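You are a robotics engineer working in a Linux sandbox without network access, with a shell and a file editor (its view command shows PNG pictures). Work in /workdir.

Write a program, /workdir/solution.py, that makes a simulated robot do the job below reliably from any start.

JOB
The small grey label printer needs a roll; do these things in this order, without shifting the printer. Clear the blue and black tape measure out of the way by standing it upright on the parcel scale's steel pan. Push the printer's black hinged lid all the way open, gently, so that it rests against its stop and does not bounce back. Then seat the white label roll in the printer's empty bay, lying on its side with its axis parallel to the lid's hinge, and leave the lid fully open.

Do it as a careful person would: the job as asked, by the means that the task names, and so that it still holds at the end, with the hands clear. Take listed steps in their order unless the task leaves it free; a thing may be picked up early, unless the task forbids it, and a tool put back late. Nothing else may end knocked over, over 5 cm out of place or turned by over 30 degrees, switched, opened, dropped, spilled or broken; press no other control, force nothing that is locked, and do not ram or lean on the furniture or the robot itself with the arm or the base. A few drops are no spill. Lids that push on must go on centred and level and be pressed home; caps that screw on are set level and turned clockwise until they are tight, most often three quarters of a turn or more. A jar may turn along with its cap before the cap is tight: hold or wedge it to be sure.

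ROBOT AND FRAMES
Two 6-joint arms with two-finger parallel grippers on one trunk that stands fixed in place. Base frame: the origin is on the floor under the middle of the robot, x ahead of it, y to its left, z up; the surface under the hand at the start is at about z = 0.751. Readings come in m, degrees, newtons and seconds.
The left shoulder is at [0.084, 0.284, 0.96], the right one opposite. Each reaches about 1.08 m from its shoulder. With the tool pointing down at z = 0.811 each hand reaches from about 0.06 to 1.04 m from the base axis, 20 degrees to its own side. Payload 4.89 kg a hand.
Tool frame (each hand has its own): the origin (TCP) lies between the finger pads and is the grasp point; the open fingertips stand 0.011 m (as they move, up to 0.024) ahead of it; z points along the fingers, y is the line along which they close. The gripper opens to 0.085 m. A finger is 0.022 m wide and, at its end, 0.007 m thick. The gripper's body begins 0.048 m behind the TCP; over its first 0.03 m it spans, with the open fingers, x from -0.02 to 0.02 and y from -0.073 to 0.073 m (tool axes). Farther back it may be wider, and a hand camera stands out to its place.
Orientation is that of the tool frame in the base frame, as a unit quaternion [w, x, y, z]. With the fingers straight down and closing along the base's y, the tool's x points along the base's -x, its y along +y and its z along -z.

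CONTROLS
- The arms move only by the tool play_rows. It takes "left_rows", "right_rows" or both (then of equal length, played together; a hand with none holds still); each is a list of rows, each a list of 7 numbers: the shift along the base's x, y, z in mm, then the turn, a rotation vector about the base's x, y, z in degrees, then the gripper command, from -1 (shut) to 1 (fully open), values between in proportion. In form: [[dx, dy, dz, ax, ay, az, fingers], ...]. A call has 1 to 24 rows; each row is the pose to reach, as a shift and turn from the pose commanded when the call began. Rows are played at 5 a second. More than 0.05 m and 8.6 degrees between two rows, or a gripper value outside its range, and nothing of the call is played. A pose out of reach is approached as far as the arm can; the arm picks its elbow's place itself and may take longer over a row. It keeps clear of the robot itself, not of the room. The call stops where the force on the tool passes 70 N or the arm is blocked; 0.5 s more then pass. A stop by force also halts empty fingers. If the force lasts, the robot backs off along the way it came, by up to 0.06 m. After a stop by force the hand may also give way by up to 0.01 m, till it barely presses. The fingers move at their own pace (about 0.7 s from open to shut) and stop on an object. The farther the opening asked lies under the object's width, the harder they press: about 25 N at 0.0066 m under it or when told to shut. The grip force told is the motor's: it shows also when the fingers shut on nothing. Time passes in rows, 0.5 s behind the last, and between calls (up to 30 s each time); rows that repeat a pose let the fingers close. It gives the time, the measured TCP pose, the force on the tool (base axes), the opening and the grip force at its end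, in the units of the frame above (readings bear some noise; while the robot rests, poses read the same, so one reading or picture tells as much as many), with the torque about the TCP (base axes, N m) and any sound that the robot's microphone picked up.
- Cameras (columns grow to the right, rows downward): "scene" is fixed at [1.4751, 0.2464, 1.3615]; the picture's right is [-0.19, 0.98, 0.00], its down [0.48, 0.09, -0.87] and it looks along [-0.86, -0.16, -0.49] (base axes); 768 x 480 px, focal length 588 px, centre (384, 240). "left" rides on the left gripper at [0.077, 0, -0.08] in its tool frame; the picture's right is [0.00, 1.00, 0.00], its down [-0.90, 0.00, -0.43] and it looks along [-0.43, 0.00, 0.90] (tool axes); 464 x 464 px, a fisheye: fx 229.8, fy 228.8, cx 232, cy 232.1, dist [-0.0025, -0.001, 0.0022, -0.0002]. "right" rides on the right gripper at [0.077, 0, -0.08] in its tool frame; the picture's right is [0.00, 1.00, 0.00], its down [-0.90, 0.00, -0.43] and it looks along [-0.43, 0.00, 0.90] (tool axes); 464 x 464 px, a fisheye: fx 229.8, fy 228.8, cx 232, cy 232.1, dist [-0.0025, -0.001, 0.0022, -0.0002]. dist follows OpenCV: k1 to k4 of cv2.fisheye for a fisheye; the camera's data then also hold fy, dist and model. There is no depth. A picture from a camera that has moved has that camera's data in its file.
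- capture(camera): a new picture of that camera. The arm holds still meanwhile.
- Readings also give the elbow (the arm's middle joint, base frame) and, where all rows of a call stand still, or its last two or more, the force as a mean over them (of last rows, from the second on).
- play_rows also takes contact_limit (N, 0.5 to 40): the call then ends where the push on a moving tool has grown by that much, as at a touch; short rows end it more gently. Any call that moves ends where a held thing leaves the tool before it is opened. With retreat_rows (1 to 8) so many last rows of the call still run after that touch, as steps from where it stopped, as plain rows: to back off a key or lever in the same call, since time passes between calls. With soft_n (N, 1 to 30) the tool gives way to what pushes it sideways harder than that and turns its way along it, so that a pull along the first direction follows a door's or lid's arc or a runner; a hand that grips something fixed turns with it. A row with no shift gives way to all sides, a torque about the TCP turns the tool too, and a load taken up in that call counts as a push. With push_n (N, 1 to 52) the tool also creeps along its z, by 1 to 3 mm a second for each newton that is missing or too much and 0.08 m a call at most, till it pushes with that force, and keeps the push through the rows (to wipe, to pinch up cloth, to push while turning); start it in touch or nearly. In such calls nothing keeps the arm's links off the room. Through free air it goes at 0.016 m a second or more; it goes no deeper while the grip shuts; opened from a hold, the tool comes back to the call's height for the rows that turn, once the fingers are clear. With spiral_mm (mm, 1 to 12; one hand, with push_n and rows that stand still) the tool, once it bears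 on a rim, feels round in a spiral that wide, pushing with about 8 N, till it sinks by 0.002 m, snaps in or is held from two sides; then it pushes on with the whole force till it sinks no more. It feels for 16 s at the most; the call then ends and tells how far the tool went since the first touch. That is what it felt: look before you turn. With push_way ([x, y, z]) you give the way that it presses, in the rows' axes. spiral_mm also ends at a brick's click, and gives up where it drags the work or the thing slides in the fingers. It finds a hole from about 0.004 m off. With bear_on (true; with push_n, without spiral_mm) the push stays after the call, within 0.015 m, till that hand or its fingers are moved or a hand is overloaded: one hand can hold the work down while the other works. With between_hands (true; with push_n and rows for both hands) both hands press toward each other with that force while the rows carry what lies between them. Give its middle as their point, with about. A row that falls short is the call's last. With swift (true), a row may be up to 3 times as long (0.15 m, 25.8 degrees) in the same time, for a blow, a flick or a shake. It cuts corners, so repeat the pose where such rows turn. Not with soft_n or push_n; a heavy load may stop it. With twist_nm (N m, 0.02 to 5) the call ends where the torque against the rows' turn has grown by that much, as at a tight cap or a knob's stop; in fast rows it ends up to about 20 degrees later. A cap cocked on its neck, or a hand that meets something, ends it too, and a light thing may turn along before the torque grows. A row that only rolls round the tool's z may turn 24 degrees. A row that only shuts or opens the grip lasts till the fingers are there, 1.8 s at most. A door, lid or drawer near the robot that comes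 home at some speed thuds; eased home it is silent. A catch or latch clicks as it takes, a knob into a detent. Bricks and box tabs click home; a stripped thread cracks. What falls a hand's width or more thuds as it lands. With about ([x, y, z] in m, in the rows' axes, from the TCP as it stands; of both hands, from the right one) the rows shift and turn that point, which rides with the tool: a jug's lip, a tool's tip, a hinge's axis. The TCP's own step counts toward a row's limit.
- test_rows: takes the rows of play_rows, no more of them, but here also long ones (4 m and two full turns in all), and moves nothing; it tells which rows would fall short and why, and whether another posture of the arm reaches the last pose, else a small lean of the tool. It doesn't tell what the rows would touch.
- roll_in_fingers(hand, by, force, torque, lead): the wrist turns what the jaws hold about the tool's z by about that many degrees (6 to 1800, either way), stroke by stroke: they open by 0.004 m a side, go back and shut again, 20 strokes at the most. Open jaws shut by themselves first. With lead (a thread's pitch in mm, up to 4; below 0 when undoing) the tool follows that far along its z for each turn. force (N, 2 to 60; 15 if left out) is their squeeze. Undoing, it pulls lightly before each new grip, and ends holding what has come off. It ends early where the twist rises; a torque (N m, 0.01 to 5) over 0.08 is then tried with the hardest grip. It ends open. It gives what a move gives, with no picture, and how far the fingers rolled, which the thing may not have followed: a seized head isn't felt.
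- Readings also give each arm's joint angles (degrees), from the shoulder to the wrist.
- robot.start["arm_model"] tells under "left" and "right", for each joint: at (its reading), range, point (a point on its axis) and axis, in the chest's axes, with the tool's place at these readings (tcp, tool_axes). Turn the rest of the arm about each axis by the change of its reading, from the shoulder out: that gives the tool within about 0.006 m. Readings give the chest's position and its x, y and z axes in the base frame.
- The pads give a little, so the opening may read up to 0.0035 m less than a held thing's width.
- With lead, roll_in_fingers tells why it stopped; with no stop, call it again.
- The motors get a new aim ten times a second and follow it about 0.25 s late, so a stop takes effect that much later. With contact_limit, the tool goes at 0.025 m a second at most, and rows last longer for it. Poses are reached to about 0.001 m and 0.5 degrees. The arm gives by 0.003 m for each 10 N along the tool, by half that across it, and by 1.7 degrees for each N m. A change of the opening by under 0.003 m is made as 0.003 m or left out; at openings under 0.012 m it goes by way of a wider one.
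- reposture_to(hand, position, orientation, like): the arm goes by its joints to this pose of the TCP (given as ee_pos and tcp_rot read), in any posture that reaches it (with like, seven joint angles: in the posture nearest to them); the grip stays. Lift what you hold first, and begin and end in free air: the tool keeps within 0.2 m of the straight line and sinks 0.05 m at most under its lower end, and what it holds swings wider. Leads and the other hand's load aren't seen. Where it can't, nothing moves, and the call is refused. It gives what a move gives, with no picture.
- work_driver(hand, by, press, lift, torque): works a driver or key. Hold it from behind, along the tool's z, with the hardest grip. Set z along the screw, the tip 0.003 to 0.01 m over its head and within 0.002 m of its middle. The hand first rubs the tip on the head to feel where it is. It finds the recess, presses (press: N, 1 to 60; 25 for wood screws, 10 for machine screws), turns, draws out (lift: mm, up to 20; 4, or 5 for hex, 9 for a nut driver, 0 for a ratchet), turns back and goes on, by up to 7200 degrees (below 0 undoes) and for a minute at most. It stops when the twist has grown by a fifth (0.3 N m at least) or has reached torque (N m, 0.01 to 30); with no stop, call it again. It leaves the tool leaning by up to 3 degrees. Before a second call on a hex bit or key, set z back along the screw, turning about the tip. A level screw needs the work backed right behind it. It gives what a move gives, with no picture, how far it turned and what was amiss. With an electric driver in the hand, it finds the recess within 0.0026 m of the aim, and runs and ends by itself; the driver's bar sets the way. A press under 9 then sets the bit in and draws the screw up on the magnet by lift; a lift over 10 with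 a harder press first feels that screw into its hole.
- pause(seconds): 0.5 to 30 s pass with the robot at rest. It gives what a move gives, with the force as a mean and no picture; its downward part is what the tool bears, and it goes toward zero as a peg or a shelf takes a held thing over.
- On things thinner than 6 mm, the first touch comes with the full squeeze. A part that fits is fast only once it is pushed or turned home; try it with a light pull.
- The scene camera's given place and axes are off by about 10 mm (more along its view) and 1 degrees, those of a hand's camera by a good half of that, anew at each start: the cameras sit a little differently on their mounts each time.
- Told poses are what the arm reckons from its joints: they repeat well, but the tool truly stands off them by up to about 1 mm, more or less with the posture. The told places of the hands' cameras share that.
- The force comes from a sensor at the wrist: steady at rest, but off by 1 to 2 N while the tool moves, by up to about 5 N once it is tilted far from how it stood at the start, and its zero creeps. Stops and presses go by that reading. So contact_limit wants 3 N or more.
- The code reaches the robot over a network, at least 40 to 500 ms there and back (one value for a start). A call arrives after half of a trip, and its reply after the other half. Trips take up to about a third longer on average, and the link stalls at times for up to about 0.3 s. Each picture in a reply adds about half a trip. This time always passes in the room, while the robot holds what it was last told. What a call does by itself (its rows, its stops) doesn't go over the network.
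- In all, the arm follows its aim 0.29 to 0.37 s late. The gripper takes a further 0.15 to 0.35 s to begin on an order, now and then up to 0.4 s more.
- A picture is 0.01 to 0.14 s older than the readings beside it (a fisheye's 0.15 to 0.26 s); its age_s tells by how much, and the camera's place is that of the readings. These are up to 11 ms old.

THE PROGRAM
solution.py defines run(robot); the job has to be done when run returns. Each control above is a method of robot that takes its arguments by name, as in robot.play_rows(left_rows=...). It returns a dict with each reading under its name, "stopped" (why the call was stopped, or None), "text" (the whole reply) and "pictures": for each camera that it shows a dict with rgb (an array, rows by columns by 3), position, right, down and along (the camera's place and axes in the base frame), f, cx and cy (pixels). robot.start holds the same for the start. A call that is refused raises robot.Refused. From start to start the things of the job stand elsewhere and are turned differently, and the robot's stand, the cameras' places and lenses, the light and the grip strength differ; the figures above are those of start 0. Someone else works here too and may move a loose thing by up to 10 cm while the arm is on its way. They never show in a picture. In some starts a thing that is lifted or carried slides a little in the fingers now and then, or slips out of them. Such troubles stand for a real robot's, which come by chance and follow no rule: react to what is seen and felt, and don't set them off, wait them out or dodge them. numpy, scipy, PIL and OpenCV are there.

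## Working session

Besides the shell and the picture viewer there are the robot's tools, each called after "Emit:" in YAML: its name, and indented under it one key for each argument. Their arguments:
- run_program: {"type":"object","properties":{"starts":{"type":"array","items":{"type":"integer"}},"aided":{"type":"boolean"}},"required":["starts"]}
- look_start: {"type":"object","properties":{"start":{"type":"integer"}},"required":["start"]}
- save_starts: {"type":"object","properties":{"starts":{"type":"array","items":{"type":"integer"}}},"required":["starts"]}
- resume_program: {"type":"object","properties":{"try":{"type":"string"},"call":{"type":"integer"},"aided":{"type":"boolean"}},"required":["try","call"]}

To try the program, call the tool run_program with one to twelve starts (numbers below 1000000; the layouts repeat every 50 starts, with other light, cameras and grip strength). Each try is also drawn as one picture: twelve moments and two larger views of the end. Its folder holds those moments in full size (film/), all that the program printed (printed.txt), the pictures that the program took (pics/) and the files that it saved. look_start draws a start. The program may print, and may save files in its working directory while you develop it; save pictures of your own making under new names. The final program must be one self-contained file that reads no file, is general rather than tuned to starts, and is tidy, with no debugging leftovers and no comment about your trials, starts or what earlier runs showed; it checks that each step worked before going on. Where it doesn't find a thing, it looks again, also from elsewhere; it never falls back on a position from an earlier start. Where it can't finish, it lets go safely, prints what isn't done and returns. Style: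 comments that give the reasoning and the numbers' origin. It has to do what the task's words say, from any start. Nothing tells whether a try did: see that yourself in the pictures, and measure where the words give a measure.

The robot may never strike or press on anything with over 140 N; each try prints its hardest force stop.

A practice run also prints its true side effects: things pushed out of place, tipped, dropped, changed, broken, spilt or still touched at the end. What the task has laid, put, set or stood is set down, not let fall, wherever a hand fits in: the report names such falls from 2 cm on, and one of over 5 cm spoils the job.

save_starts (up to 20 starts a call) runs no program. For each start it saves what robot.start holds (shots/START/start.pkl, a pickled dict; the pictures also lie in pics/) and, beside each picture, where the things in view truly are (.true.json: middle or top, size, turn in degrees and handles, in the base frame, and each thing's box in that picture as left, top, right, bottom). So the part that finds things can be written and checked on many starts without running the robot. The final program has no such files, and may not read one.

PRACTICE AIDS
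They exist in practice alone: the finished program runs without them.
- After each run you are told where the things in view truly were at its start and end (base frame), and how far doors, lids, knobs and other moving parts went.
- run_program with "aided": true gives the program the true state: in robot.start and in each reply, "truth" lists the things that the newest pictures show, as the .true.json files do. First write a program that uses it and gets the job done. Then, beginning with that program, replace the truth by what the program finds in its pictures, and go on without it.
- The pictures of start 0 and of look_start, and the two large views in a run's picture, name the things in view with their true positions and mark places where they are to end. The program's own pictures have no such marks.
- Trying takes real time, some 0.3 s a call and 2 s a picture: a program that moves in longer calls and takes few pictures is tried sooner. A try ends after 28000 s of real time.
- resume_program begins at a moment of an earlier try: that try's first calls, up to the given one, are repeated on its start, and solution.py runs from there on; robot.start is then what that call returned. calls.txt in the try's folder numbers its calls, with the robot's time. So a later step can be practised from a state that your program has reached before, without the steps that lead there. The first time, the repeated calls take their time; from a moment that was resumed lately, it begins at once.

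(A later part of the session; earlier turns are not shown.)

```bash
cd /workdir && grep -v "check\|\['hardest" runs/064*/notes.txt | cut -c1-200
```

```text
yaw0 tilt18 lean0 ful-131 piv9 pull1 pre0 ang14 step4.1 dyaw0 | lid 0.0 2.5 OK F [ 2.6 -0.4 -0.6] T [ 0.51 -0.16  0.16] 0.0601 0.0601 moved [0. 0. 0.]
yaw0 tilt18 lean0 ful-133 piv9 pull1 pre0 ang14 step4.1 dyaw0 | lid -0.0 2.5 OK F [ 1.1 -2.   0.2] T [-0.37 -0.34 -0.07] 0.0601 0.0601 moved [0. 1. 0.]
yaw0 tilt18 lean0 ful-129 piv9 pull1 pre0 ang20 step4.1 dyaw0 | lid -0.0 0.1 -- F [ 0.5 -1.4 -3.4] T [-0.11 -0.17  0.05] 0.0601 0.0601 moved [1. 1. 0.]
yaw0 tilt18 lean0 ful-129 piv4 pull1 pre0 ang14 step4.1 dyaw0 | lid -0.0 0.4 -- F [ 2.  -3.  -1.6] T [0.25 0.02 0.1 ] 0.0601 0.0601 moved [0. 1. 0.]
yaw0 tilt12 lean0 ful-129 piv9 pull1 pre0 ang14 step4.1 dyaw0 no reach
yaw0 tilt12 lean0 ful-132 piv9 pull1 pre0 ang20 step4.1 dyaw0 | lid -0.0 2.6 OK F [ 3.9 -1.3 -2.6] T [ 0.37 -0.19  0.1 ] 0.0601 0.0601 moved [1. 1. 0.]
yaw8 tilt12 lean0 ful-132 piv9 pull1 pre0 ang20 step4.1 dyaw0 | lid 0.0 1.2 OK F [ 1.9 -3.6 -3.1] T [0.5  0.01 0.01] 0.0603 0.0603 moved [2. 2. 0.]
yaw8 tilt18 lean0 ful-132 piv9 pull1 pre0 ang20 step4.1 dyaw0 | lid -0.0 0.6 -- F [ 0.4 -3.4 -3.6] T [ 0.46 -0.08 -0.09] 0.0603 0.0603 moved [1. 2. 0.]
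yaw4 tilt18 lean0 ful-131 piv9 pull1 pre0 ang20 step4.1 dyaw0 | lid -0.0 0.1 -- F [ 3.2 -3.2 -3.9] T [ 0.47  0.02 -0.06] 0.0601 0.0601 moved [2. 5. 0.]
   #99 ['stopped in row 7 (right hand): the held thing left the tool']
yaw0 tilt24 lean0 ful-129 piv9 pull1 pre0 ang20 step4.1 dyaw0 | lid -0.0 -0.0 -- F [-0.9 -0.7 -1.4] T [ 0.07 -0.25  0.06] 0.0 0.0 moved [  1. -11.   0.]
```

```bash
cd /workdir && cat t90.py | cut -c1-220; cat off.py | cut -c1-220 | head -30
```

```text
from t83 import *
def one(s):
    j,h,F=mock(s); T=dev.truth(s); room=j.room
    h.pose=h.aim=shift((0.5,0.2*np.sign(h.arm.base[1]),1.15))@DOWN
    room.pan=tpose(T['scale platter']); room.things['scale']=room.pan,SCALE; room.swing_lid(100)
    roll=tpose(T['label roll']); roll[2,3]=room.floor(roll[:3,3])+0.04
    return s,desc(j,roll),apply(inverse(F),h.arm.base)[:2].round(2).tolist()
with Pool(2) as p:
    for l in p.imap(one,range(40)): print(*l,end=' | ')
import dev,time,glob,pickle
exec(''.join(open('src/%s.py'%n).read() for n in ['a_geom','a_model','b_see','b_printer']+(['b_things'] if glob.glob('src/b_things.py') else [])+['c_arm','d_move','e_plan','f_job']))
class Rb: pass
def mock(s):
    r=Rb(); r.start=dev.start(s); j=Job(r); F=j.room.printer=j.room.bench=dev.true_frame(s)
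    h=j.hand=j.hands[s in(13,19)]; h.other.pose=shift((0.42,0.5*np.sign(h.other.arm.base[1]),1.24))@DOWN
    return j,h,F
def why(h,poses,touching=()):
    poses=np.asarray(poses).reshape(-1,4,4); q,sp,c,rad=h.arm.solve(poses); out=[((sp.min()-4)*.002,'joint',sp.argmin())]
    for name,fr,box in h.room.obstacles():
        k=len(GRIPPER_BALLS)*(name in touching); g=box_gap(c[:,k:],fr,box)-rad[k:]; i=np.unravel_index(g.argmin(),g.shape); out.append((g.min(),name+':ball%d'%(i[1]+k),i[0]))
    return ['%.0f %s p%d'%(1000*g,n,i) for g,n,i in sorted(out)[:2]]
```

```bash
cd /workdir; ls; ls src; cat mk.sh; wc -l src/*.py; cat src/e_plan.py
```

```text
b1.py
brief.py
build.sh
calls.py
data.py
dev.py
e_tmp.py
ed.py
final_v1.py
final_v2.py
final_v3.py
lidc.pkl
lidrows.pkl
m.png
mk.sh
mkdrop.py
mkreplay.py
mkresume.py
mont.py
o0.txt
o1.txt
off.py
pics
rec.py
rel.py
runs
shots
solution.py
src
src_v1
src_v10
src_v11
src_v2
src_v3
src_v4
src_v5
src_v6
src_v7
src_v8
src_v9
start0
summ.py
summ2.py
t1.py
t10.py
t11.py
t12.py
t13.py
t14.py
t2.py
t20.py
t21.py
t22.py
t23.py
t24.py
t25.py
t26.py
t27.py
t28.py
t29.py
t3.py
t30.py
t31.py
t32.py
t33.py
t34.py
t4.py
t40.py
t41.py
t42.py
t43.py
t44.py
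t45.py
t46.py
t47.py
t48.py
t49.py
t5.py
t50.py
t51.py
t52.py
t53.py
t54.py
t55.py
t56.py
t57.py
t58.py
t59.py
t6.py
t60.py
t61.py
t62.py
t63.py
t64.py
t65.py
t66.py
t67.py
t68.py
t68r.py
t69.py
t7.py
t70.py
t71.py
t72.py
t73.py
t74.py
t75.py
t8.py
t80.py
t81.py
t82.py
t83.py
t84.py
t85.py
t86.py
t87.py
t88.py
t89.py
t9.py
t90.py
t91.py
t92.py
t93.py
t94.py
t95.py
t96.py
t97.py
t98.py
t99.py
tapeset.py
v
a_geom.py
a_head.py
a_model.py
b_printer.py
b_see.py
b_things.py
c_arm.py
d_move.py
e_plan.py
f_job.py
old_b_see.py
x1.py
x10.py
x11.py
x12.py
x13.py
x14.py
x15.py
x2.py
x3.py
x4.py
x5.py
x6.py
x7.py
x8.py
x9.py
x_common.py
y1.py
y2.py
y_lib.py
z_dev.py
#!/bin/bash
# ./mk.sh -> dev build; ./mk.sh final -> final build
P="src/a_head.py src/a_geom.py src/a_model.py src/b_see.py src/b_printer.py src/b_things.py src/c_arm.py src/d_move.py src/e_plan.py src/f_job.py"
if [ "$1" = final ]; then cat $P | grep -v 'self\.note(' > solution.py; else cat $P src/z_dev.py $1 > solution.py; fi
python3 -m pyflakes solution.py 2>/dev/null || python3 -c "import ast;ast.parse(open('solution.py').read())"
    75 src/a_geom.py
     7 src/a_head.py
    64 src/a_model.py
   115 src/b_printer.py
   125 src/b_see.py
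   207 src/b_things.py
   100 src/c_arm.py
   181 src/d_move.py
   190 src/e_plan.py
   457 src/f_job.py
   151 src/old_b_see.py
    14 src/x1.py
    28 src/x10.py
    10 src/x11.py
    19 src/x12.py
    22 src/x13.py
    10 src/x14.py
     2 src/x15.py
    19 src/x2.py
    25 src/x3.py
    22 src/x4.py
    18 src/x5.py
    41 src/x6.py
    11 src/x7.py
    12 src/x8.py
    33 src/x9.py
    42 src/x_common.py
    29 src/y1.py
    24 src/y2.py
    20 src/y_lib.py
    50 src/z_dev.py
  2123 total


# ---------------------------------------------------------------- ways to take hold
# Each generator yields (dislike, poses, note). The dislike is counted against the room, in metres,
# that the poses leave round the arm; the note tells the caller what was chosen.

DOWN = turn(Y, 180)  # fingers down, closing along y
HAND_EYE = (0.077, 0, -0.08)
FINGERTIP_HALF = 0.011
PALM = grid(np.linspace(-0.03, 0.03, 13), [0], -0.057)  # between the fingers, as the hand camera shows it
FULCRUM = RIB_U - 0.0175  # safely on the white top, with the finger still beside the rib
ROCKS = 14, 20  # degrees of rocking over it: these lift the rib by 4 and 6 mm, and the catch lets go at 3
# The bay is too narrow for the gripper's links, so the roll is let go half-way in and slides the rest
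# of the way into its cradle. With the fingertips 15 mm past its middle, it may slide a little unharmed.
ROLL_PAST, ROLL_RELEASE = 0.015, (-0.062, 0, -0.0023)


def tip(opening):
    """How far the fingertips stand ahead of the TCP: they swing on links 57 mm long."""
    return np.sqrt(0.0571 ** 2 - (opening / 2 - 0.005) ** 2) - 0.0325


def slant(tool):
    """0 with the fingers straight down, 1 with them level."""
    return 1 + tool[2, 2]


def viewpoints(target, distance, earlier):
    """Poses from which the hand camera sees the target clear of the fingers: the more upright,
    and the less like the earlier poses, the better."""
    def traits(look):
        return np.r_[0.3 * look[:3, 0], 0.6 * look[:3, 2], 1.2 * unit(apply(look, HAND_EYE) - target)]

    known = [traits(look) for look in earlier]
    leans = [np.eye(4)] + [turn(apply(turn(Z, way), X), lean) for lean in (12, 24, 36) for way in range(0, 360, 30)]
    for lean, yaw in itertools.product(leans, range(0, 360, 30)):
        look = shift(target) @ lean @ turn(Z, yaw) @ DOWN @ shift((0.25 * distance - 0.06, 0, -distance))
        new = np.linalg.norm(traits(look) - known, axis=1).min() if known else 0
        yield 0.05 * slant(look) - 0.04 * min(new, 1.2), [look], None


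def tape_grasps(tape):
    """By its two flat faces, the hand leaning freely in their plane; where that fails, across its rim.

    A tilt out of that plane, which only long reaches need, tips it over its foot's edge into
    line with the pads. The note is the hold: the tool's pose in its frame, and the width.
    """
    for flip, lean in itertools.product((0, 180), range(-180, 180, 5)):
        hold = turn(Y, lean) @ shift(0.008 * Z) @ turn(Z, flip) @ DOWN
        for tilt in range(-18, 19, 3) if tape[2, 2] > 0.99 and abs(lean) <= 40 else [0]:
            grasp = tape @ about((0, -0.014 * np.sign(tilt), 0.008 - TAPE_FOOT), turn(X, tilt)) @ hold
            eased = about(grasp[:3, 3], turn(tape[:3, 0], 5 * np.sign(tilt))) @ grasp
            yield 0.001 * abs(tilt) + 0.02 * slant(grasp), [eased @ shift(-0.055 * Z), grasp, raised(0.025, eased)], (hold, TAPE_THICK)
    spans = shift((-0.001, 0, -0.005)), turn(Y, 90)  # from end to end; from foot to top
    for span, flip, lean, back in itertools.product(spans, (90, 270), range(-180, 180, 8), (0.009, 0.016)):
        hold = span @ turn(X, lean) @ shift(back * Z) @ turn(Z, flip) @ DOWN
        for tilt in range(-16, 17, 8) if slant(tape @ hold) < 0.5 else ():
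            grasp = tape @ hold @ about((back + 0.004) * Z, turn(X, tilt))
            yield 0.09 + 2 * back + 0.002 * abs(tilt), [grasp @ shift(-0.055 * Z), grasp, raised(0.025, grasp)], (hold, TAPE_ACROSS)


def pan_spots(pan, hold, rests):
    """The tape measure's frames well inside the pan, facing any way, and the poses that set it down so."""
    for rest, yaw in itertools.product(rests, range(0, 360, 20)):
        middle = pan @ turn(Z, yaw) @ shift(Tape.height(rest) * Z) @ rest
        for x, y in itertools.product(np.linspace(-0.09, 0.09, 5), np.linspace(-0.05, 0.05, 3)):
            tape = shift(pan[:3, :2] @ (x, y)) @ middle
            down = tape @ hold
            if slant(down) < 0.85:
                yield tape, [raised(0.03, down), down, down @ shift(-0.07 * Z)]


def tape_placings(hand, hold):
    """Upright, the nearer the pan's middle the better."""
    for tape, poses in pan_spots(hand.room.pan, hold, Tape.rests[:1]):
        yield 0.1 * np.hypot(*(tape - hand.room.pan)[:2, 3]) + 0.02 * slant(poses[1]), poses, tape


def tape_stopovers(hand, hold):
    """On a side, so that the next hold can stand it up: near the arm, and with its top toward
    the free room between the shoulder and the printer."""
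    free = (hand.arm.base + hand.room.printer[:3, 3]) / 2
    for tape, poses in pan_spots(hand.room.pan, hold, Tape.rests[1:]):
        far = np.hypot(*(tape[:3, 3] - hand.arm.base)[:2])
        off = np.arccos(unit(tape[:2, 2]) @ unit((free - tape[:3, 3])[:2]))
        yield far + 0.15 * off + 0.02 * slant(poses[1]), poses, tape


def roll_grasps(roll):
    """Across the roll, the fingertips past its axis. Where its middle is out of reach it is taken toward
    one end, though not the lower one. A level roll would spring out of a hold with the very tips."""
    frames = [roll @ turn(Z, end) @ turn(X, spin) for end in (0, 180) for spin in range(0, 360, 5)]
    grips = [(along, ROLL_PAST) for along in (0, 0.018, 0.036)] + [(0.036, 0.006)] * int(abs(roll[2, 0]) > 0.25)
    for (along, past), flip, lean in itertools.product(grips, (0, 180), range(-84, 85, 6)):
        hold = shift(along * X) @ turn(Y, lean) @ DOWN @ shift((past - tip(2 * ROLL_RADIUS)) * Z) @ turn(Z, flip)
        if box_gap(PALM, inverse(hold), Roll.box).min() < 0:
            continue
        dislike = 0.0006 * abs(lean) + 2 * along + 5 * (ROLL_PAST - past)
        for grasp in [frame @ hold for frame in frames if frame[2, 0] > -0.1]:
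            if slant(grasp) < 0.6:
                yield dislike + 0.06 * slant(grasp), [grasp @ shift(-0.07 * Z), grasp, raised(0.03, grasp)], (hold, 2 * ROLL_RADIUS)


def roll_placings(hand, hold):
    """As deep into the bay as the gripper fits, which needs a square hold on the roll's middle.

    The hand leans to the front, away from the open lid, and lines the roll up before it is over the bay.
    Where the elbow needs more room, it leans farther, turning about the bay's front edge.
    """
    printer = hand.room.printer
    for way, more in itertools.product((90, -90), (0, 4, 8)) if slant(hold) < 0.05 and abs(hold[0, 3]) < 0.01 else ():
        seat = printer @ about((TOP_REAR, 0, TOP_Z), turn(Y, -more)) @ shift(ROLL_RELEASE) @ turn(Y, -13) @ turn(Z, way) @ hold
        before, above = (shift(back * printer[:3, 0]) @ raised(0.09, seat) for back in (-0.11, -0.012))
        yield 0.003 * more, [before, seat, above], printer @ ROLL_SEATED


def roll_pinches(printer, roll):
    """A roll that sticks between the side guides offers only the rim of its upper end. It swings in that pinch,
    so it is drawn up and over till it stands on the cradle's rails.

    By touch, the open gripper fits in only when it leans 14 degrees to the front, and the less deep the more it leans aside.
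    """
    _, v, z = apply(inverse(printer) @ roll, np.sign(roll[2, 0]) * (ROLL_HALF - 0.004) * X)
    rise = RAILS_Z + 2 * ROLL_HALF + 0.003 - z
    for flip, lean in itertools.product((90, 270), range(-30, 31, 10)):
        tips = -0.059, v, max(z - 0.008, 0.0003 * abs(lean) - 0.016)
        pinch = shift(tips) @ turn(X, lean) @ turn(Y, -14) @ turn(Z, flip) @ DOWN @ shift(-tip(JAW) * Z)
        poses = pinch @ shift(-0.07 * Z), pinch, shift((-0.002, 0, rise)) @ pinch, shift((-0.005, -v, rise)) @ pinch
        yield 0.0005 * abs(lean), printer @ poses, None


def roll_stopovers(hand, hold):
    """On its side on the free mat before the printer and the scale, or behind the printer: at the
    nearest place where a fairly upright hand can take it again."""
    room = hand.room
    for u, v in (-0.55, -0.3), (-0.55, -0.2), (-0.55, -0.1), (-0.38, 0.02), (0.18, 0.03):
        spot = apply(room.bench, (u, v, ROLL_RADIUS - HINGE_UP))
        way, reaching = apart(shift(spot), room.things[Roll.name][0]), turn(unit(np.cross(spot - hand.arm.base, Z)), 12)
        for yaw in range(0, 360, 15):
            roll = shift(spot) @ turn(Z, yaw)
            down, again = roll @ hold, about(spot, reaching) @ roll @ DOWN
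            yield 0.2 * way + 0.06 * slant(down), [raised(0.035, down), down, down @ shift(-0.08 * Z), again], roll


def rocked(printer, pinch, angle):
    return printer @ about((FULCRUM, 0, TOP_Z + 0.009), turn(Y, -angle)) @ inverse(printer) @ pinch


def rib_levers(printer):
    """The rib pinched by its ends, one fingertip's front corner resting on the white top before the lid.

    Rocking over that corner prises the lid up against the printer's own body. A plain pull would
    lift the printer where the catch holds more than the printer's 14 N.
    """
    stances = (8, 4, 0), (8, 8, 0), (8, 12, 0), (8, 15, 0), (8, 18, 0.5), (10, 21, 1), (12, 24, 1), (14, 27, 1)
    for side, (yaw, tilt, lean) in itertools.product((1, -1), stances):
        attitude = turn(X, side * lean) @ turn(Z, side * yaw) @ turn(Y, -tilt) @ DOWN
        corner = apply(attitude, (FINGERTIP_HALF, side * 0.032, tip(RIB_LENGTH) + 0.001))
        u = FULCRUM - corner[0]
        for flip in (0, 180):
            pinch = printer @ shift((u, side * (u - RIB_U) * np.tan(np.radians(yaw)), TOP_Z - corner[2])) @ attitude @ turn(Z, flip)
            far = rocked(printer, pinch, ROCKS[-1])
            yield 0.0008 * abs(tilt - 12) + 0.004 * (yaw - 8), [raised(0.025, pinch), pinch, far, raised(0.025, far)], None


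def lid_hook(printer, side, flip, low, high, angle, inward):
    """The open gripper astride the lid's side, a corner of the lower fingertip under the lid and so
    far in from its edge. As the lid rises the hand leans over, swings round to the front, and rolls
    to lay the finger flat against the lid and to keep the upper finger off it.

    low and high are its yaw and lean with the lid half open and upright.
    """
    yaw = np.interp(angle, (45, 90), (low[0], high[0]))
    lean = np.interp(angle, (5, 15, 45, 90), (48, low[1], low[1], high[1]))
    roll = np.interp(angle, (10, 40, 90), (35, 0, -20))
    attitude = turn(Z, -side * yaw) @ turn(X, side * lean) @ turn(Z, side * roll) @ DOWN
    corner = np.array([FINGERTIP_HALF, -side * JAW / 2, tip(JAW)])
    at = apply(turn(Y, angle), (-0.110, side * (inward - LID_HALF), -TOP_Z))
    return printer @ shift(at) @ attitude @ shift(-corner) @ turn(Z, flip)


def lid_sweeps(printer):
    """From either side. The more squarely from the side, the deeper the corner gets into the gap;
    the flatter the finger, the less it wedges the printer aside."""
    highs = (60, 45), (75, 50), (82, 58), (85, 66)
    for side, flip, yaw, lean, high in itertools.product((1, -1), (0, 180), range(45, 71, 5), (48, 54, 60), highs):
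        hook = functools.partial(lid_hook, printer, side, flip, (yaw, lean), high)
        poses = [raised(0.035, hook(0, -0.012)), hook(0, 0), hook(15, 0.003), hook(50, 0.012), hook(LID_STOP + 3, 0.012),
                 hook(LID_STOP - 5, 0.012) @ shift(-0.05 * Z)]
        yield 0.0005 * (yaw - lean) + 0.0002 * abs(high[0] - 75), poses, hook
```

```bash
cd /workdir; cat src/f_job.py
```

```text
# ---------------------------------------------------------------- the job

TRIES = 20  # at one step; a thing that is moved or slips out costs one
TOUR = (-0.18, -0.33), (-0.5, -0.3), (-0.45, 0), (-0.15, 0.08), (0.1, 0), (-0.6, -0.55)  # looks (u, v) that cover the bench


class Job:
    def __init__(self, robot):
        self.robot, self.room = robot, Room()
        self.hands = left, right = [Hand(robot, side, self.room) for side in ("left", "right")]
        left.other, right.other = right, left
        self.hand = left
        self.quirks = {name: Quirks() for name in ("scene", "left", "right")}
        self.tape, self.roll = Tape(), Roll()
        self.last_seen = {}  # by a loose thing's name: where it was last seen, put or lost
        self.missed_at = []  # frames at which a last look did not show the thing
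        self.lid_touched = self.stop_felt = False

    # ------------------------------------------------------------ looking

    def view(self, camera=None):
        camera = camera or self.hand.side
        return View(self.robot.capture(camera=camera)["pictures"][camera], self.quirks[camera])

    def look(self, target, distance, earlier, least=0.025):
        """A view of the target, unlike those from the earlier poses; its own pose is added to them."""
        hand = self.hand
        hand.travel((place for farther in (0, 0.06, 0.12)
                     for _, (place,), _ in hand.ranked(viewpoints(target, distance + farther, earlier), least=least)[:16:4]), OPEN)
        earlier.append(hand.aim)
        return self.view()

    def find_printer(self):
        """A first guess of its frame, from the start's pictures or else from looks round high over the bench."""
        views = {name: View(picture, self.quirks[name]) for name, picture in self.robot.start["pictures"].items()}
        lookouts = [(hand, shift((x, y * side, 1.25)) @ turn(Z, heading) @ turn(Y, -25) @ turn(Z, 90 * side) @ DOWN)
                    for heading in (20, -20) for hand, side, x, y in ((self.hands[1], -1, 0.45, 0.12), (self.hands[0], 1, 0.35, 0.15))]
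        while True:
            # The hand cameras are nearer and better placed than the scene camera, so they go first.
            guesses = [(name != "scene", merit, frame) for name, view in views.items() for frame, merit in [spot_printer(view)] if merit]
            if guesses:
                self.room.printer = self.room.bench = max(guesses, key=lambda guess: guess[:2])[2]
                return
            if not lookouts:
                raise Failed("the printer is not to be seen")
            hand, place = lookouts.pop(0)
            hand.travel([place])
            views = {name: self.view(name) for name in (hand.side, "scene")}

    def choose_hand(self):
        """The arm nearer to the printer does the job; the other draws back."""
        rib = apply(self.room.printer, (RIB_U, 0, 0))
        self.hand = min(self.hands, key=lambda hand: np.linalg.norm(hand.arm.base - rib))
        self.draw_back(self.hand.other)

    def draw_back(self, hand):
        """High up and out to its own side. Where there is no way, the hand may as well stay."""
        side = np.sign(hand.arm.base[1])
        rests = [(0.05 * (0.5 - y), [shift((x, side * y, 1.24)) @ DOWN], None) for x in (0.3, 0.42) for y in (0.2, 0.3, 0.4, 0.5)]
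        with contextlib.suppress(Failed):
            hand.travel([rest for _, (rest,), _ in hand.ranked(rests, least=0.04)], OPEN)

    def survey(self):
        """Views from several sides fix the printer, and how the camera sits, to under a millimetre."""
        room = self.room
        room.things[Tape.name] = room.printer, (*LID[:4], 0, 0.08)  # until it is seen: anywhere on the lid
        views, places = [], []
        for aside, distance in ((0, 0.2), (0, 0.15), (-0.07, 0.13), (0.07, 0.13), (0, 0.13), (-0.05, 0.15), (0.05, 0.15), (0, 0.17)):
            view = self.look(apply(room.printer, (-0.16, aside, 0)), distance, places, least=0.03 if views else 0.05)
            view.quirks.mount[:] = 0  # each fit begins anew, so that a poor one does not mislead the next
            guess, merit = spot_printer(view)
            if not merit:  # glare can hide the keys
                continue
            views.append(view)
            room.printer, fitting = fit_printer(views, guess, slice(0, 10))
            room.bench = room.printer
            self.note("survey", fitting)
            if fitting > 260:  # of 60 marks a view
                white = np.median([top_colour(view, room.printer) for view in views], 0)
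                views[0].quirks.white = white / white.mean()
                room.swing_lid(0)
                return
        raise Failed("the printer's outline does not fit its pictures")

    def check_printer(self, earlier):
        """Looks whether the printer still stands where it did. Gives the view and the lid's angle."""
        room = self.room
        for least in 38, 38, 32, 28:  # of 60 marks; a roll that has fallen onto its top hides nearly half
            view = self.look(apply(room.printer, (-0.09, 0, 0.02)), 0.17, earlier)
            for guess in (room.printer, spot_printer(view, room.printer[2, 3])[0]):
                frame, fitting = (None, 0) if guess is None else fit_printer([view], guess, slice(7, 10))
                if fitting > least:
                    if abs(apply(frame - room.printer, corners(LID))).max() > 0.0015:  # less is this one view's error
                        room.printer = frame
                    angle = lid_angle(view, frame)
                    room.swing_lid(angle)
                    self.note("check", fitting, angle)
                    return view, angle
        raise Failed("the printer's outline does not fit its pictures")

    def find_pan(self):
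        room, places = self.room, []
        for u, v in ((-0.2, -0.33), (-0.3, -0.3), (-0.12, -0.3), (-0.2, -0.42), (-0.2, -0.2), (-0.35, -0.38), (-0.5, -0.3)):
            target = apply(room.bench, (u, v, PAN_UP - HINGE_UP))
            pan, merit = spot_pan(self.look(target, 0.27, places), target[2])
            self.note("pan", merit, frame=pan, name="scale platter")
            if merit > max(0.58 - 0.02 * len(places), 0.45):  # the steel mirrors the room, which can blot out half its outline
                room.pan, room.things["scale"] = pan, (pan, SCALE)
                return
        raise Failed("the scale's pan is not to be seen")

    def locate(self, thing, likely):
        """The thing's frame, and three views that agree on it.

        Looks where it was last, or else at the likely place, and then all over the bench.
        """
        room, overviews = self.room, []
        last = self.last_seen.get(thing.name, likely)
        tour = apply(room.bench, [(u, v, -0.06) for u, v in TOUR])
        for target in (last, last, *tour) * 2:
            with contextlib.suppress(Failed):  # a place that the arm cannot look at is passed over
                views = [self.look(target, 0.22, overviews)]
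                glimpse, places = thing.spot(views, room.floor, target, 0.35), overviews[-1:]
                self.note("glimpse", frame=glimpse, name=thing.name, views=views, thing=thing)
                while glimpse is not None and len(views) < 5:
                    views.append(self.look(glimpse[:3, 3], 0.14, places))
                    frame = thing.spot(views[-3:], room.floor, glimpse[:3, 3], 0.15) if len(views) > 2 else None
                    if len(views) > 2: self.note("found", frame=frame, name=thing.name, views=views[-3:], thing=thing)
                    if frame is not None:
                        self.remember(thing, frame)
                        return frame, views[-3:]
        raise Stuck("the %s is not to be seen" % thing.name)

    def remember(self, thing, frame):
        self.room.things[thing.name] = frame, thing.box
        self.last_seen[thing.name] = frame[:3, 3]

    # ------------------------------------------------------------ taking and setting down

    def plan(self, thing, grasps, placings, slack):
        """The best way to take the thing that can end in one of the placings, or None."""
        hand, plans, holds = self.hand, [], set()
        for cost, taking, (hold, width) in hand.ranked(grasps, [thing.name], slack=slack):
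            if hold.tobytes() not in holds and all(cost < total for total, _ in plans):
                holds.add(hold.tobytes())
                onward = hand.ranked(placings(hand, hold), (thing.name, "printer", "lid"), start=taking[1])
                plans += [(cost + more, (taking, width, placing, end)) for more, placing, end in onward[:1]]
        return min(plans, key=lambda plan: plan[0])[1] if plans else None

    def move(self, thing, frame, views, grasps, placings, put, stopovers):
        """One try at bringing the thing to its place. If no hold that it offers will do for that,
        it is laid down in a way that offers a better one. The caller looks what came of it."""
        hand, grasps = self.hand, list(grasps)
        # In a tight spot the hand, which feels its way in, gives up its margin and the 5 mm by which the balls overstate it.
        for slack, (onward, put) in itertools.product((0, 0.007), ((placings, put), (stopovers, self.set_down))):
            plan = self.plan(thing, grasps, onward, slack)
            if plan:
                break
        else:
            raise Failed("the arm has no room or reach to take the %s" % thing.name)
        taking, width, placing, end = plan
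        try:
            self.take(thing, frame, views, taking, width)
            hand.carry(placing[0])
            put(*placing[1:3])
            self.remember(thing, end)
        finally:
            if hand.load:
                self.put_back(thing, taking)

    def last_look(self, thing, frame, views):
        """Its frame as seen from just above, if it is still where the views showed it.

        From so near, the bay's walls hide it, and shade can make it melt into its background.
        So this look is left out in the bay, and where the thing was missed by it but found again.
        """
        room = self.room
        if box_gap(frame[:3, 3], room.printer, PRINTER) < -0.02 or any(apart(frame, place) < 0.005 for place in self.missed_at):
            return frame
        view = self.view()
        resting = abs(frame[2, 3] - thing.height(frame) - room.floor(frame[:3, 3])) < 1e-6
        better = thing.refine([*views, view, view], frame, FINE, room.floor if resting else None)
        self.note("near", frame=better, name=thing.name, views=[view], thing=thing)
        if thing.merit(view, better) < 0.8 or apart(better, frame) > 0.008:
            self.missed_at.append(frame)
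            raise Failed("the %s has moved" % thing.name)
        return better

    def take(self, thing, frame, views, taking, width):
        hand = self.hand
        hand.travel(taking[:1], OPEN)
        better = self.last_look(thing, frame, views)
        near, grasp, lifted = better @ inverse(frame) @ taking
        if hand.room_left([near, grasp, lifted], slack=0.01).min() < 0:  # a small turn swings the arm far
            near, grasp, lifted = shift((better - frame)[:3, 3]) @ taking
        hand.go(near)
        if not hand.touch(grasp, 0.005, 4) or apart(hand.pose, grasp) < 0.003:
            hand.set_grip(SHUT)
            hand.load = (inverse(grasp) @ better)[:3, 3], thing.radius, width
        self.note("grip", np.degrees(np.arccos(-grasp[2, 2])))
        if not hand.holds():
            hand.set_grip(OPEN)
            hand.go(near)
            raise Failed("the fingers did not get round the %s" % thing.name)
        del self.room.things[thing.name]
        hand.go(lifted, 0.01)

    def set_down(self, down, away):
        """Lets go only once the thing is felt to stand."""
        hand = self.hand
        if not hand.touch(raised(-0.015, down), 0.002):
            raise Failed("nothing is felt under the load")
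        self.note("down", (hand.pose - down)[2, 3])
        hand.set_grip(OPEN)
        hand.go(raised(max((hand.pose - down)[2, 3], 0), away))

    def put_back(self, thing, taking):
        """After a carry that failed: what is still held goes back where it was taken from."""
        hand = self.hand
        near, grasp, lifted = taking
        with contextlib.suppress(Failed):
            if hand.holds():
                hand.carry(lifted)
                self.set_down(grasp, near)
        self.let_go()
        under = hand.pose[:3, 3] * (1, 1, 0) + (self.room.floor(hand.pose[:3, 3]) + 0.04) * Z
        self.remember(thing, shift(under))

    def let_go(self):
        """Lowers what is still held onto whatever is under it, opens the fingers and draws them back."""
        hand = self.hand
        if hand.load:
            with contextlib.suppress(Failed):
                if hand.holds():
                    hand.touch(raised(-0.3, hand.aim), 0.004)
            hand.set_grip(OPEN)
            hand.touch(hand.aim @ shift(-0.05 * Z), 0.005, 6)

    # ------------------------------------------------------------ the tape measure

    def clear_tape(self):
        room = self.room
        self.find_pan()
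        tape, views = self.locate(self.tape, apply(room.printer, (-0.06, 0, 0.04)))
        # Within 18 degrees of upright it can only be standing on its foot; 45 mm is more than half its length.
        if tape[2, 2] > 0.95 and box_gap(tape[:3, 3], room.pan, (*PAN[:4], -1, 0.1)) < -0.045:
            return True
        self.move(self.tape, tape, views, tape_grasps(tape), tape_placings, self.set_down, tape_stopovers)
        return False

    # ------------------------------------------------------------ the lid

    def unlatch(self):
        """Prises the lid out of its catch, which then holds it ajar."""
        hand, room = self.hand, self.room
        _, (above, pinch, *_), _ = first(hand.ranked(rib_levers(room.printer), ("printer", "lid"), least=0), "take the lid by its rib")
        hand.travel([above], jaws(0.07))
        hand.touch(raised(0.004, pinch), 0.005, 4)
        if not hand.touch(raised(-0.01, pinch), 0.001, 8 if self.lid_touched else 3):  # a lid left ajar is pressed shut first
            hand.go(above)
            raise Failed("the printer's top is not felt")
        error = (hand.pose - pinch)[2, 3] - (tip(RIB_LENGTH) - tip(hand.gap)) * pinch[2, 2]
        self.note("touch", error, np.degrees(np.arccos(-pinch[2, 2])))
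        pinch = raised(error, pinch)
        if not self.lid_touched:  # touch gives the height better than pictures do
            rise = error - hand.gap * abs(pinch[2, 1])  # where the hand leans, the other finger touched first
            room.printer, room.bench = raised(rise, room.printer), raised(rise, room.bench)
        self.lid_touched = True
        for angle in ROCKS:
            far = raised(0.001, rocked(room.printer, pinch, angle))
            hand.go(pinch)
            hand.set_grip(SHUT)
            hand.play(line(pinch, far, step_turn=4.1) + [far] * 2 + [raised(0.003, far)] * 3)
            self.note("rocked")
            pull = hand.force[2]
            hand.set_grip(jaws(0.074))
            self.note("let go", hand.force[2] - pull)
            if hand.force[2] - pull < 4:  # a free lid follows that last lift with about 2 N; a caught one loads it with the printer's front
                break
        hand.go(raised(0.024, far))

    def find_gap(self, hook):
        """Feels at three heights for the gap under the lid that is ajar. Leaves the fingertip's
        corner where it gets in deepest, and tells how deep that is."""
        hand = self.hand

        def probe(angle):
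            hand.go(hook(angle, -0.002))
            hand.touch(hook(angle, 0.005), 0.0005)
            self.note("probe", angle, (hand.pose - hook(angle, 0))[:3, 3] @ (hook(angle, 1) - hook(angle, 0))[:3, 3])
            return (hand.pose - hook(angle, 0))[:3, 3] @ (hook(angle, 1) - hook(angle, 0))[:3, 3]

        depths = {angle: probe(angle) for angle in (LID_AJAR + 0.45, LID_AJAR - 0.45, LID_AJAR)}
        best, depth = max(depths, key=depths.get), depths[LID_AJAR]
        for _ in range(3):
            if depth < depths[best] - 0.0003:
                depth = probe(best)
        return depth

    def sweep_lid(self, start):
        """Gets a fingertip under the lid's edge at that angle, swings the lid up, and eases it against its stop."""
        hand, printer = self.hand, self.room.printer
        self.stop_felt = False
        _, _, hook = first(hand.ranked(lid_sweeps(printer), ("printer", "lid")), "lift the lid")
        hand.travel([raised(0.035, hook(start, -0.012))], OPEN)
        hand.go(hook(start, -0.012))
        way = []
        if start == LID_AJAR:
            # The corner lifts the lid till that stays up by itself, and drops back to get a deeper hold in free air.
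            depth = self.find_gap(hook)
            self.note("entry", depth, hook.args[1:3], np.ravel(hook.args[3:]))
            way = [hook(a, depth + np.interp(a, (5, 15, 45), (0, 0.001, 0.003))) for a in np.arange(start, LID_STAYS, 2)]
            way += [hook(LID_STAYS - back, depth + 0.002) for back in (2, 4, 6)]
            start = LID_STAYS - 8
        way += [hook(a, 0.012) for a in np.r_[start:LID_STOP - 5:2, LID_STOP - 5]]
        stopped = hand.play(way, contact_limit=6)
        self.note("arc %s" % stopped)
        if not stopped:
            free = hand.feel()
            for angle in np.arange(LID_STOP - 4.5, LID_STOP + 4, 0.5):
                hand.play([hook(angle, 0.012)] * 3)
                if (free - hand.force) @ printer[:3, 0] > 2:  # the printer would slide at 8 N
                    self.stop_felt = True
                    break
            self.note("stop", angle)
            hand.go(hook(LID_STOP - 5, 0.012), 0.002)
        hand.go(hand.aim @ shift(-0.05 * Z))

    def open_lid(self):
        """A picture may be off by 8 degrees, so that the lid lies at its stop has to be felt as well."""
        places = []
        angle = self.check_printer(places)[1]
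        if self.stop_felt and angle > LID_STOP - 10:
            return True
        while 15 < angle < 50 and len(places) < 4:  # it does not stay there by itself, but from straight above a shut lid can look so
            angle = self.check_printer(places)[1]
        shut = angle <= (15 if self.lid_touched else 50)
        if shut:
            self.room.swing_lid(0)
            self.unlatch()
        self.sweep_lid(LID_AJAR if shut else min(angle, LID_STOP) - 15)
        self.room.swing_lid(LID_STOP)
        return False

    # ------------------------------------------------------------ the roll

    def lower_into_bay(self, seat, above):
        """The side guides leave under 10 mm at each end; if the roll lands on one or on the rim, it is tried a little aside."""
        hand = self.hand
        hand.carry(above)
        for aside in ((0, 0), (0, 0.005), (0, -0.005), (-0.004, 0), (0.004, 0), (0, 0.012), (0, -0.012)):
            place = shift(self.room.printer[:3, :2] @ aside) @ seat
            hand.go(raised(0.06, place), 0.01)
            hand.touch(place, 0.004, 3.5)
            self.note("seat", (hand.pose - seat)[2, 3])
            if (hand.pose - place)[2, 3] < 0.003:
                hand.set_grip(jaws(hand.gap + 0.004))  # the bay has no room for more
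                hand.go(raised(0.045, place), 0.01)
                hand.go(above, grip=OPEN)
                return
        hand.go(raised(0.06, place), 0.01)
        hand.go(above)
        raise Failed("the roll does not go down into the bay")

    def stand_roll_up(self, roll):
        """A roll that has fallen into the bay askew gives no hold to take it out by until it stands on end."""
        hand = self.hand
        pinches = hand.ranked(roll_pinches(self.room.printer, roll), (Roll.name, "printer", "lid"))
        _, (near, pinch, up, over), _ = first(pinches, "get at the roll in the bay")
        hand.travel([near], OPEN)
        for inward in (0, 0.006, 0.012):  # the higher of the two fingers may pass just outside the rim
            aside = shift(inward * unit((over - up)[:3, 3]))
            hand.touch(aside @ pinch, 0.004, 5)
            self.note("in", apart(hand.pose, aside @ pinch))
            if apart(hand.pose, aside @ pinch) > 0.005:
                break
            hand.set_grip(jaws(2 * ROLL_RADIUS - 0.003))  # lightly, so that it can swing
            if hand.gap > 2 * ROLL_RADIUS - 0.0015:
                hand.touch(aside @ up, 0.004, 6)
                self.note("level", apart(hand.pose, aside @ up))
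                hand.touch(over, 0.001)  # a harder push on a guide would turn the printer
                self.note("level", apart(hand.pose, over))
                break
            hand.set_grip(OPEN)
        hand.set_grip(OPEN)
        hand.go(hand.aim @ shift(-0.06 * Z), 0.01)

    def look_into_bay(self):
        """From three sides: whether the roll is seated; its frame, if it is in the bay at all; and the views."""
        places = []
        views = [self.check_printer(places)[0] for _ in range(3)]
        seated, roll = self.roll.in_bay(views, self.room.printer)
        self.note("bay", int(seated), frame=roll, name="roll", views=views, thing=self.roll)
        return seated, roll, views

    def seat_roll(self):
        room, roll = self.room, None
        if Roll.name in self.last_seen:  # after a try
            if box_gap(self.last_seen[Roll.name], room.printer, PRINTER) < 0.1:
                seated, roll, views = self.look_into_bay()
                if seated:
                    self.remember(self.roll, roll)
                    return True
            self.see_through(self.open_lid)  # what went wrong may have moved the lid or the printer
        if roll is None:
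            roll, views = self.locate(self.roll, apply(room.bench, (-0.5, -0.2, -0.03)))
        self.remember(self.roll, roll)
        off_seat = inverse(room.printer @ ROLL_SEATED) @ roll
        if apart(off_seat, np.eye(4)) < 0.045 and abs(off_seat[1, 0]) < 0.25 < abs(off_seat[0, 0]):  # in the bay, one end on a guide
            self.stand_roll_up(roll)
        else:
            self.move(self.roll, roll, views, roll_grasps(roll), roll_placings, self.lower_into_bay, roll_stopovers)
        return False

    # ------------------------------------------------------------ all of it

    def get_bearings(self):
        if self.room.printer is None:
            self.find_printer()
            self.note("first")
            self.choose_hand()
        self.survey()
        return True

    def see_through(self, step):
        """A step looks whether it is done and tells so; if it is not, it makes one try."""
        trouble = "it does not stay as it is put"
        for _ in range(TRIES):
            try:
                if step():
                    return
            except (Failed, self.robot.Refused) as mishap:
                trouble = str(mishap)
                self.note("TROUBLE %s" % trouble)
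        raise Stuck(trouble)

    def run(self):
        steps = [("stand the tape measure on the pan", self.clear_tape), ("open the lid", self.open_lid), ("seat the roll", self.seat_roll)]
        undone = {name for name, _ in steps}
        try:
            self.see_through(self.get_bearings)
            for name, step in steps + steps[1::-1]:  # at the end, the earlier steps must still hold
                undone.add(name)
                self.see_through(step)
                undone.remove(name)
        except Stuck as trouble:
            print("Giving up: %s. Not done: %s." % (trouble, "; ".join(name for name, _ in steps if name in undone)))
        with contextlib.suppress(self.robot.Refused):
            self.let_go()
            self.draw_back(self.hand)
        self.note("end")


def run(robot):
    Job(robot).run()
```

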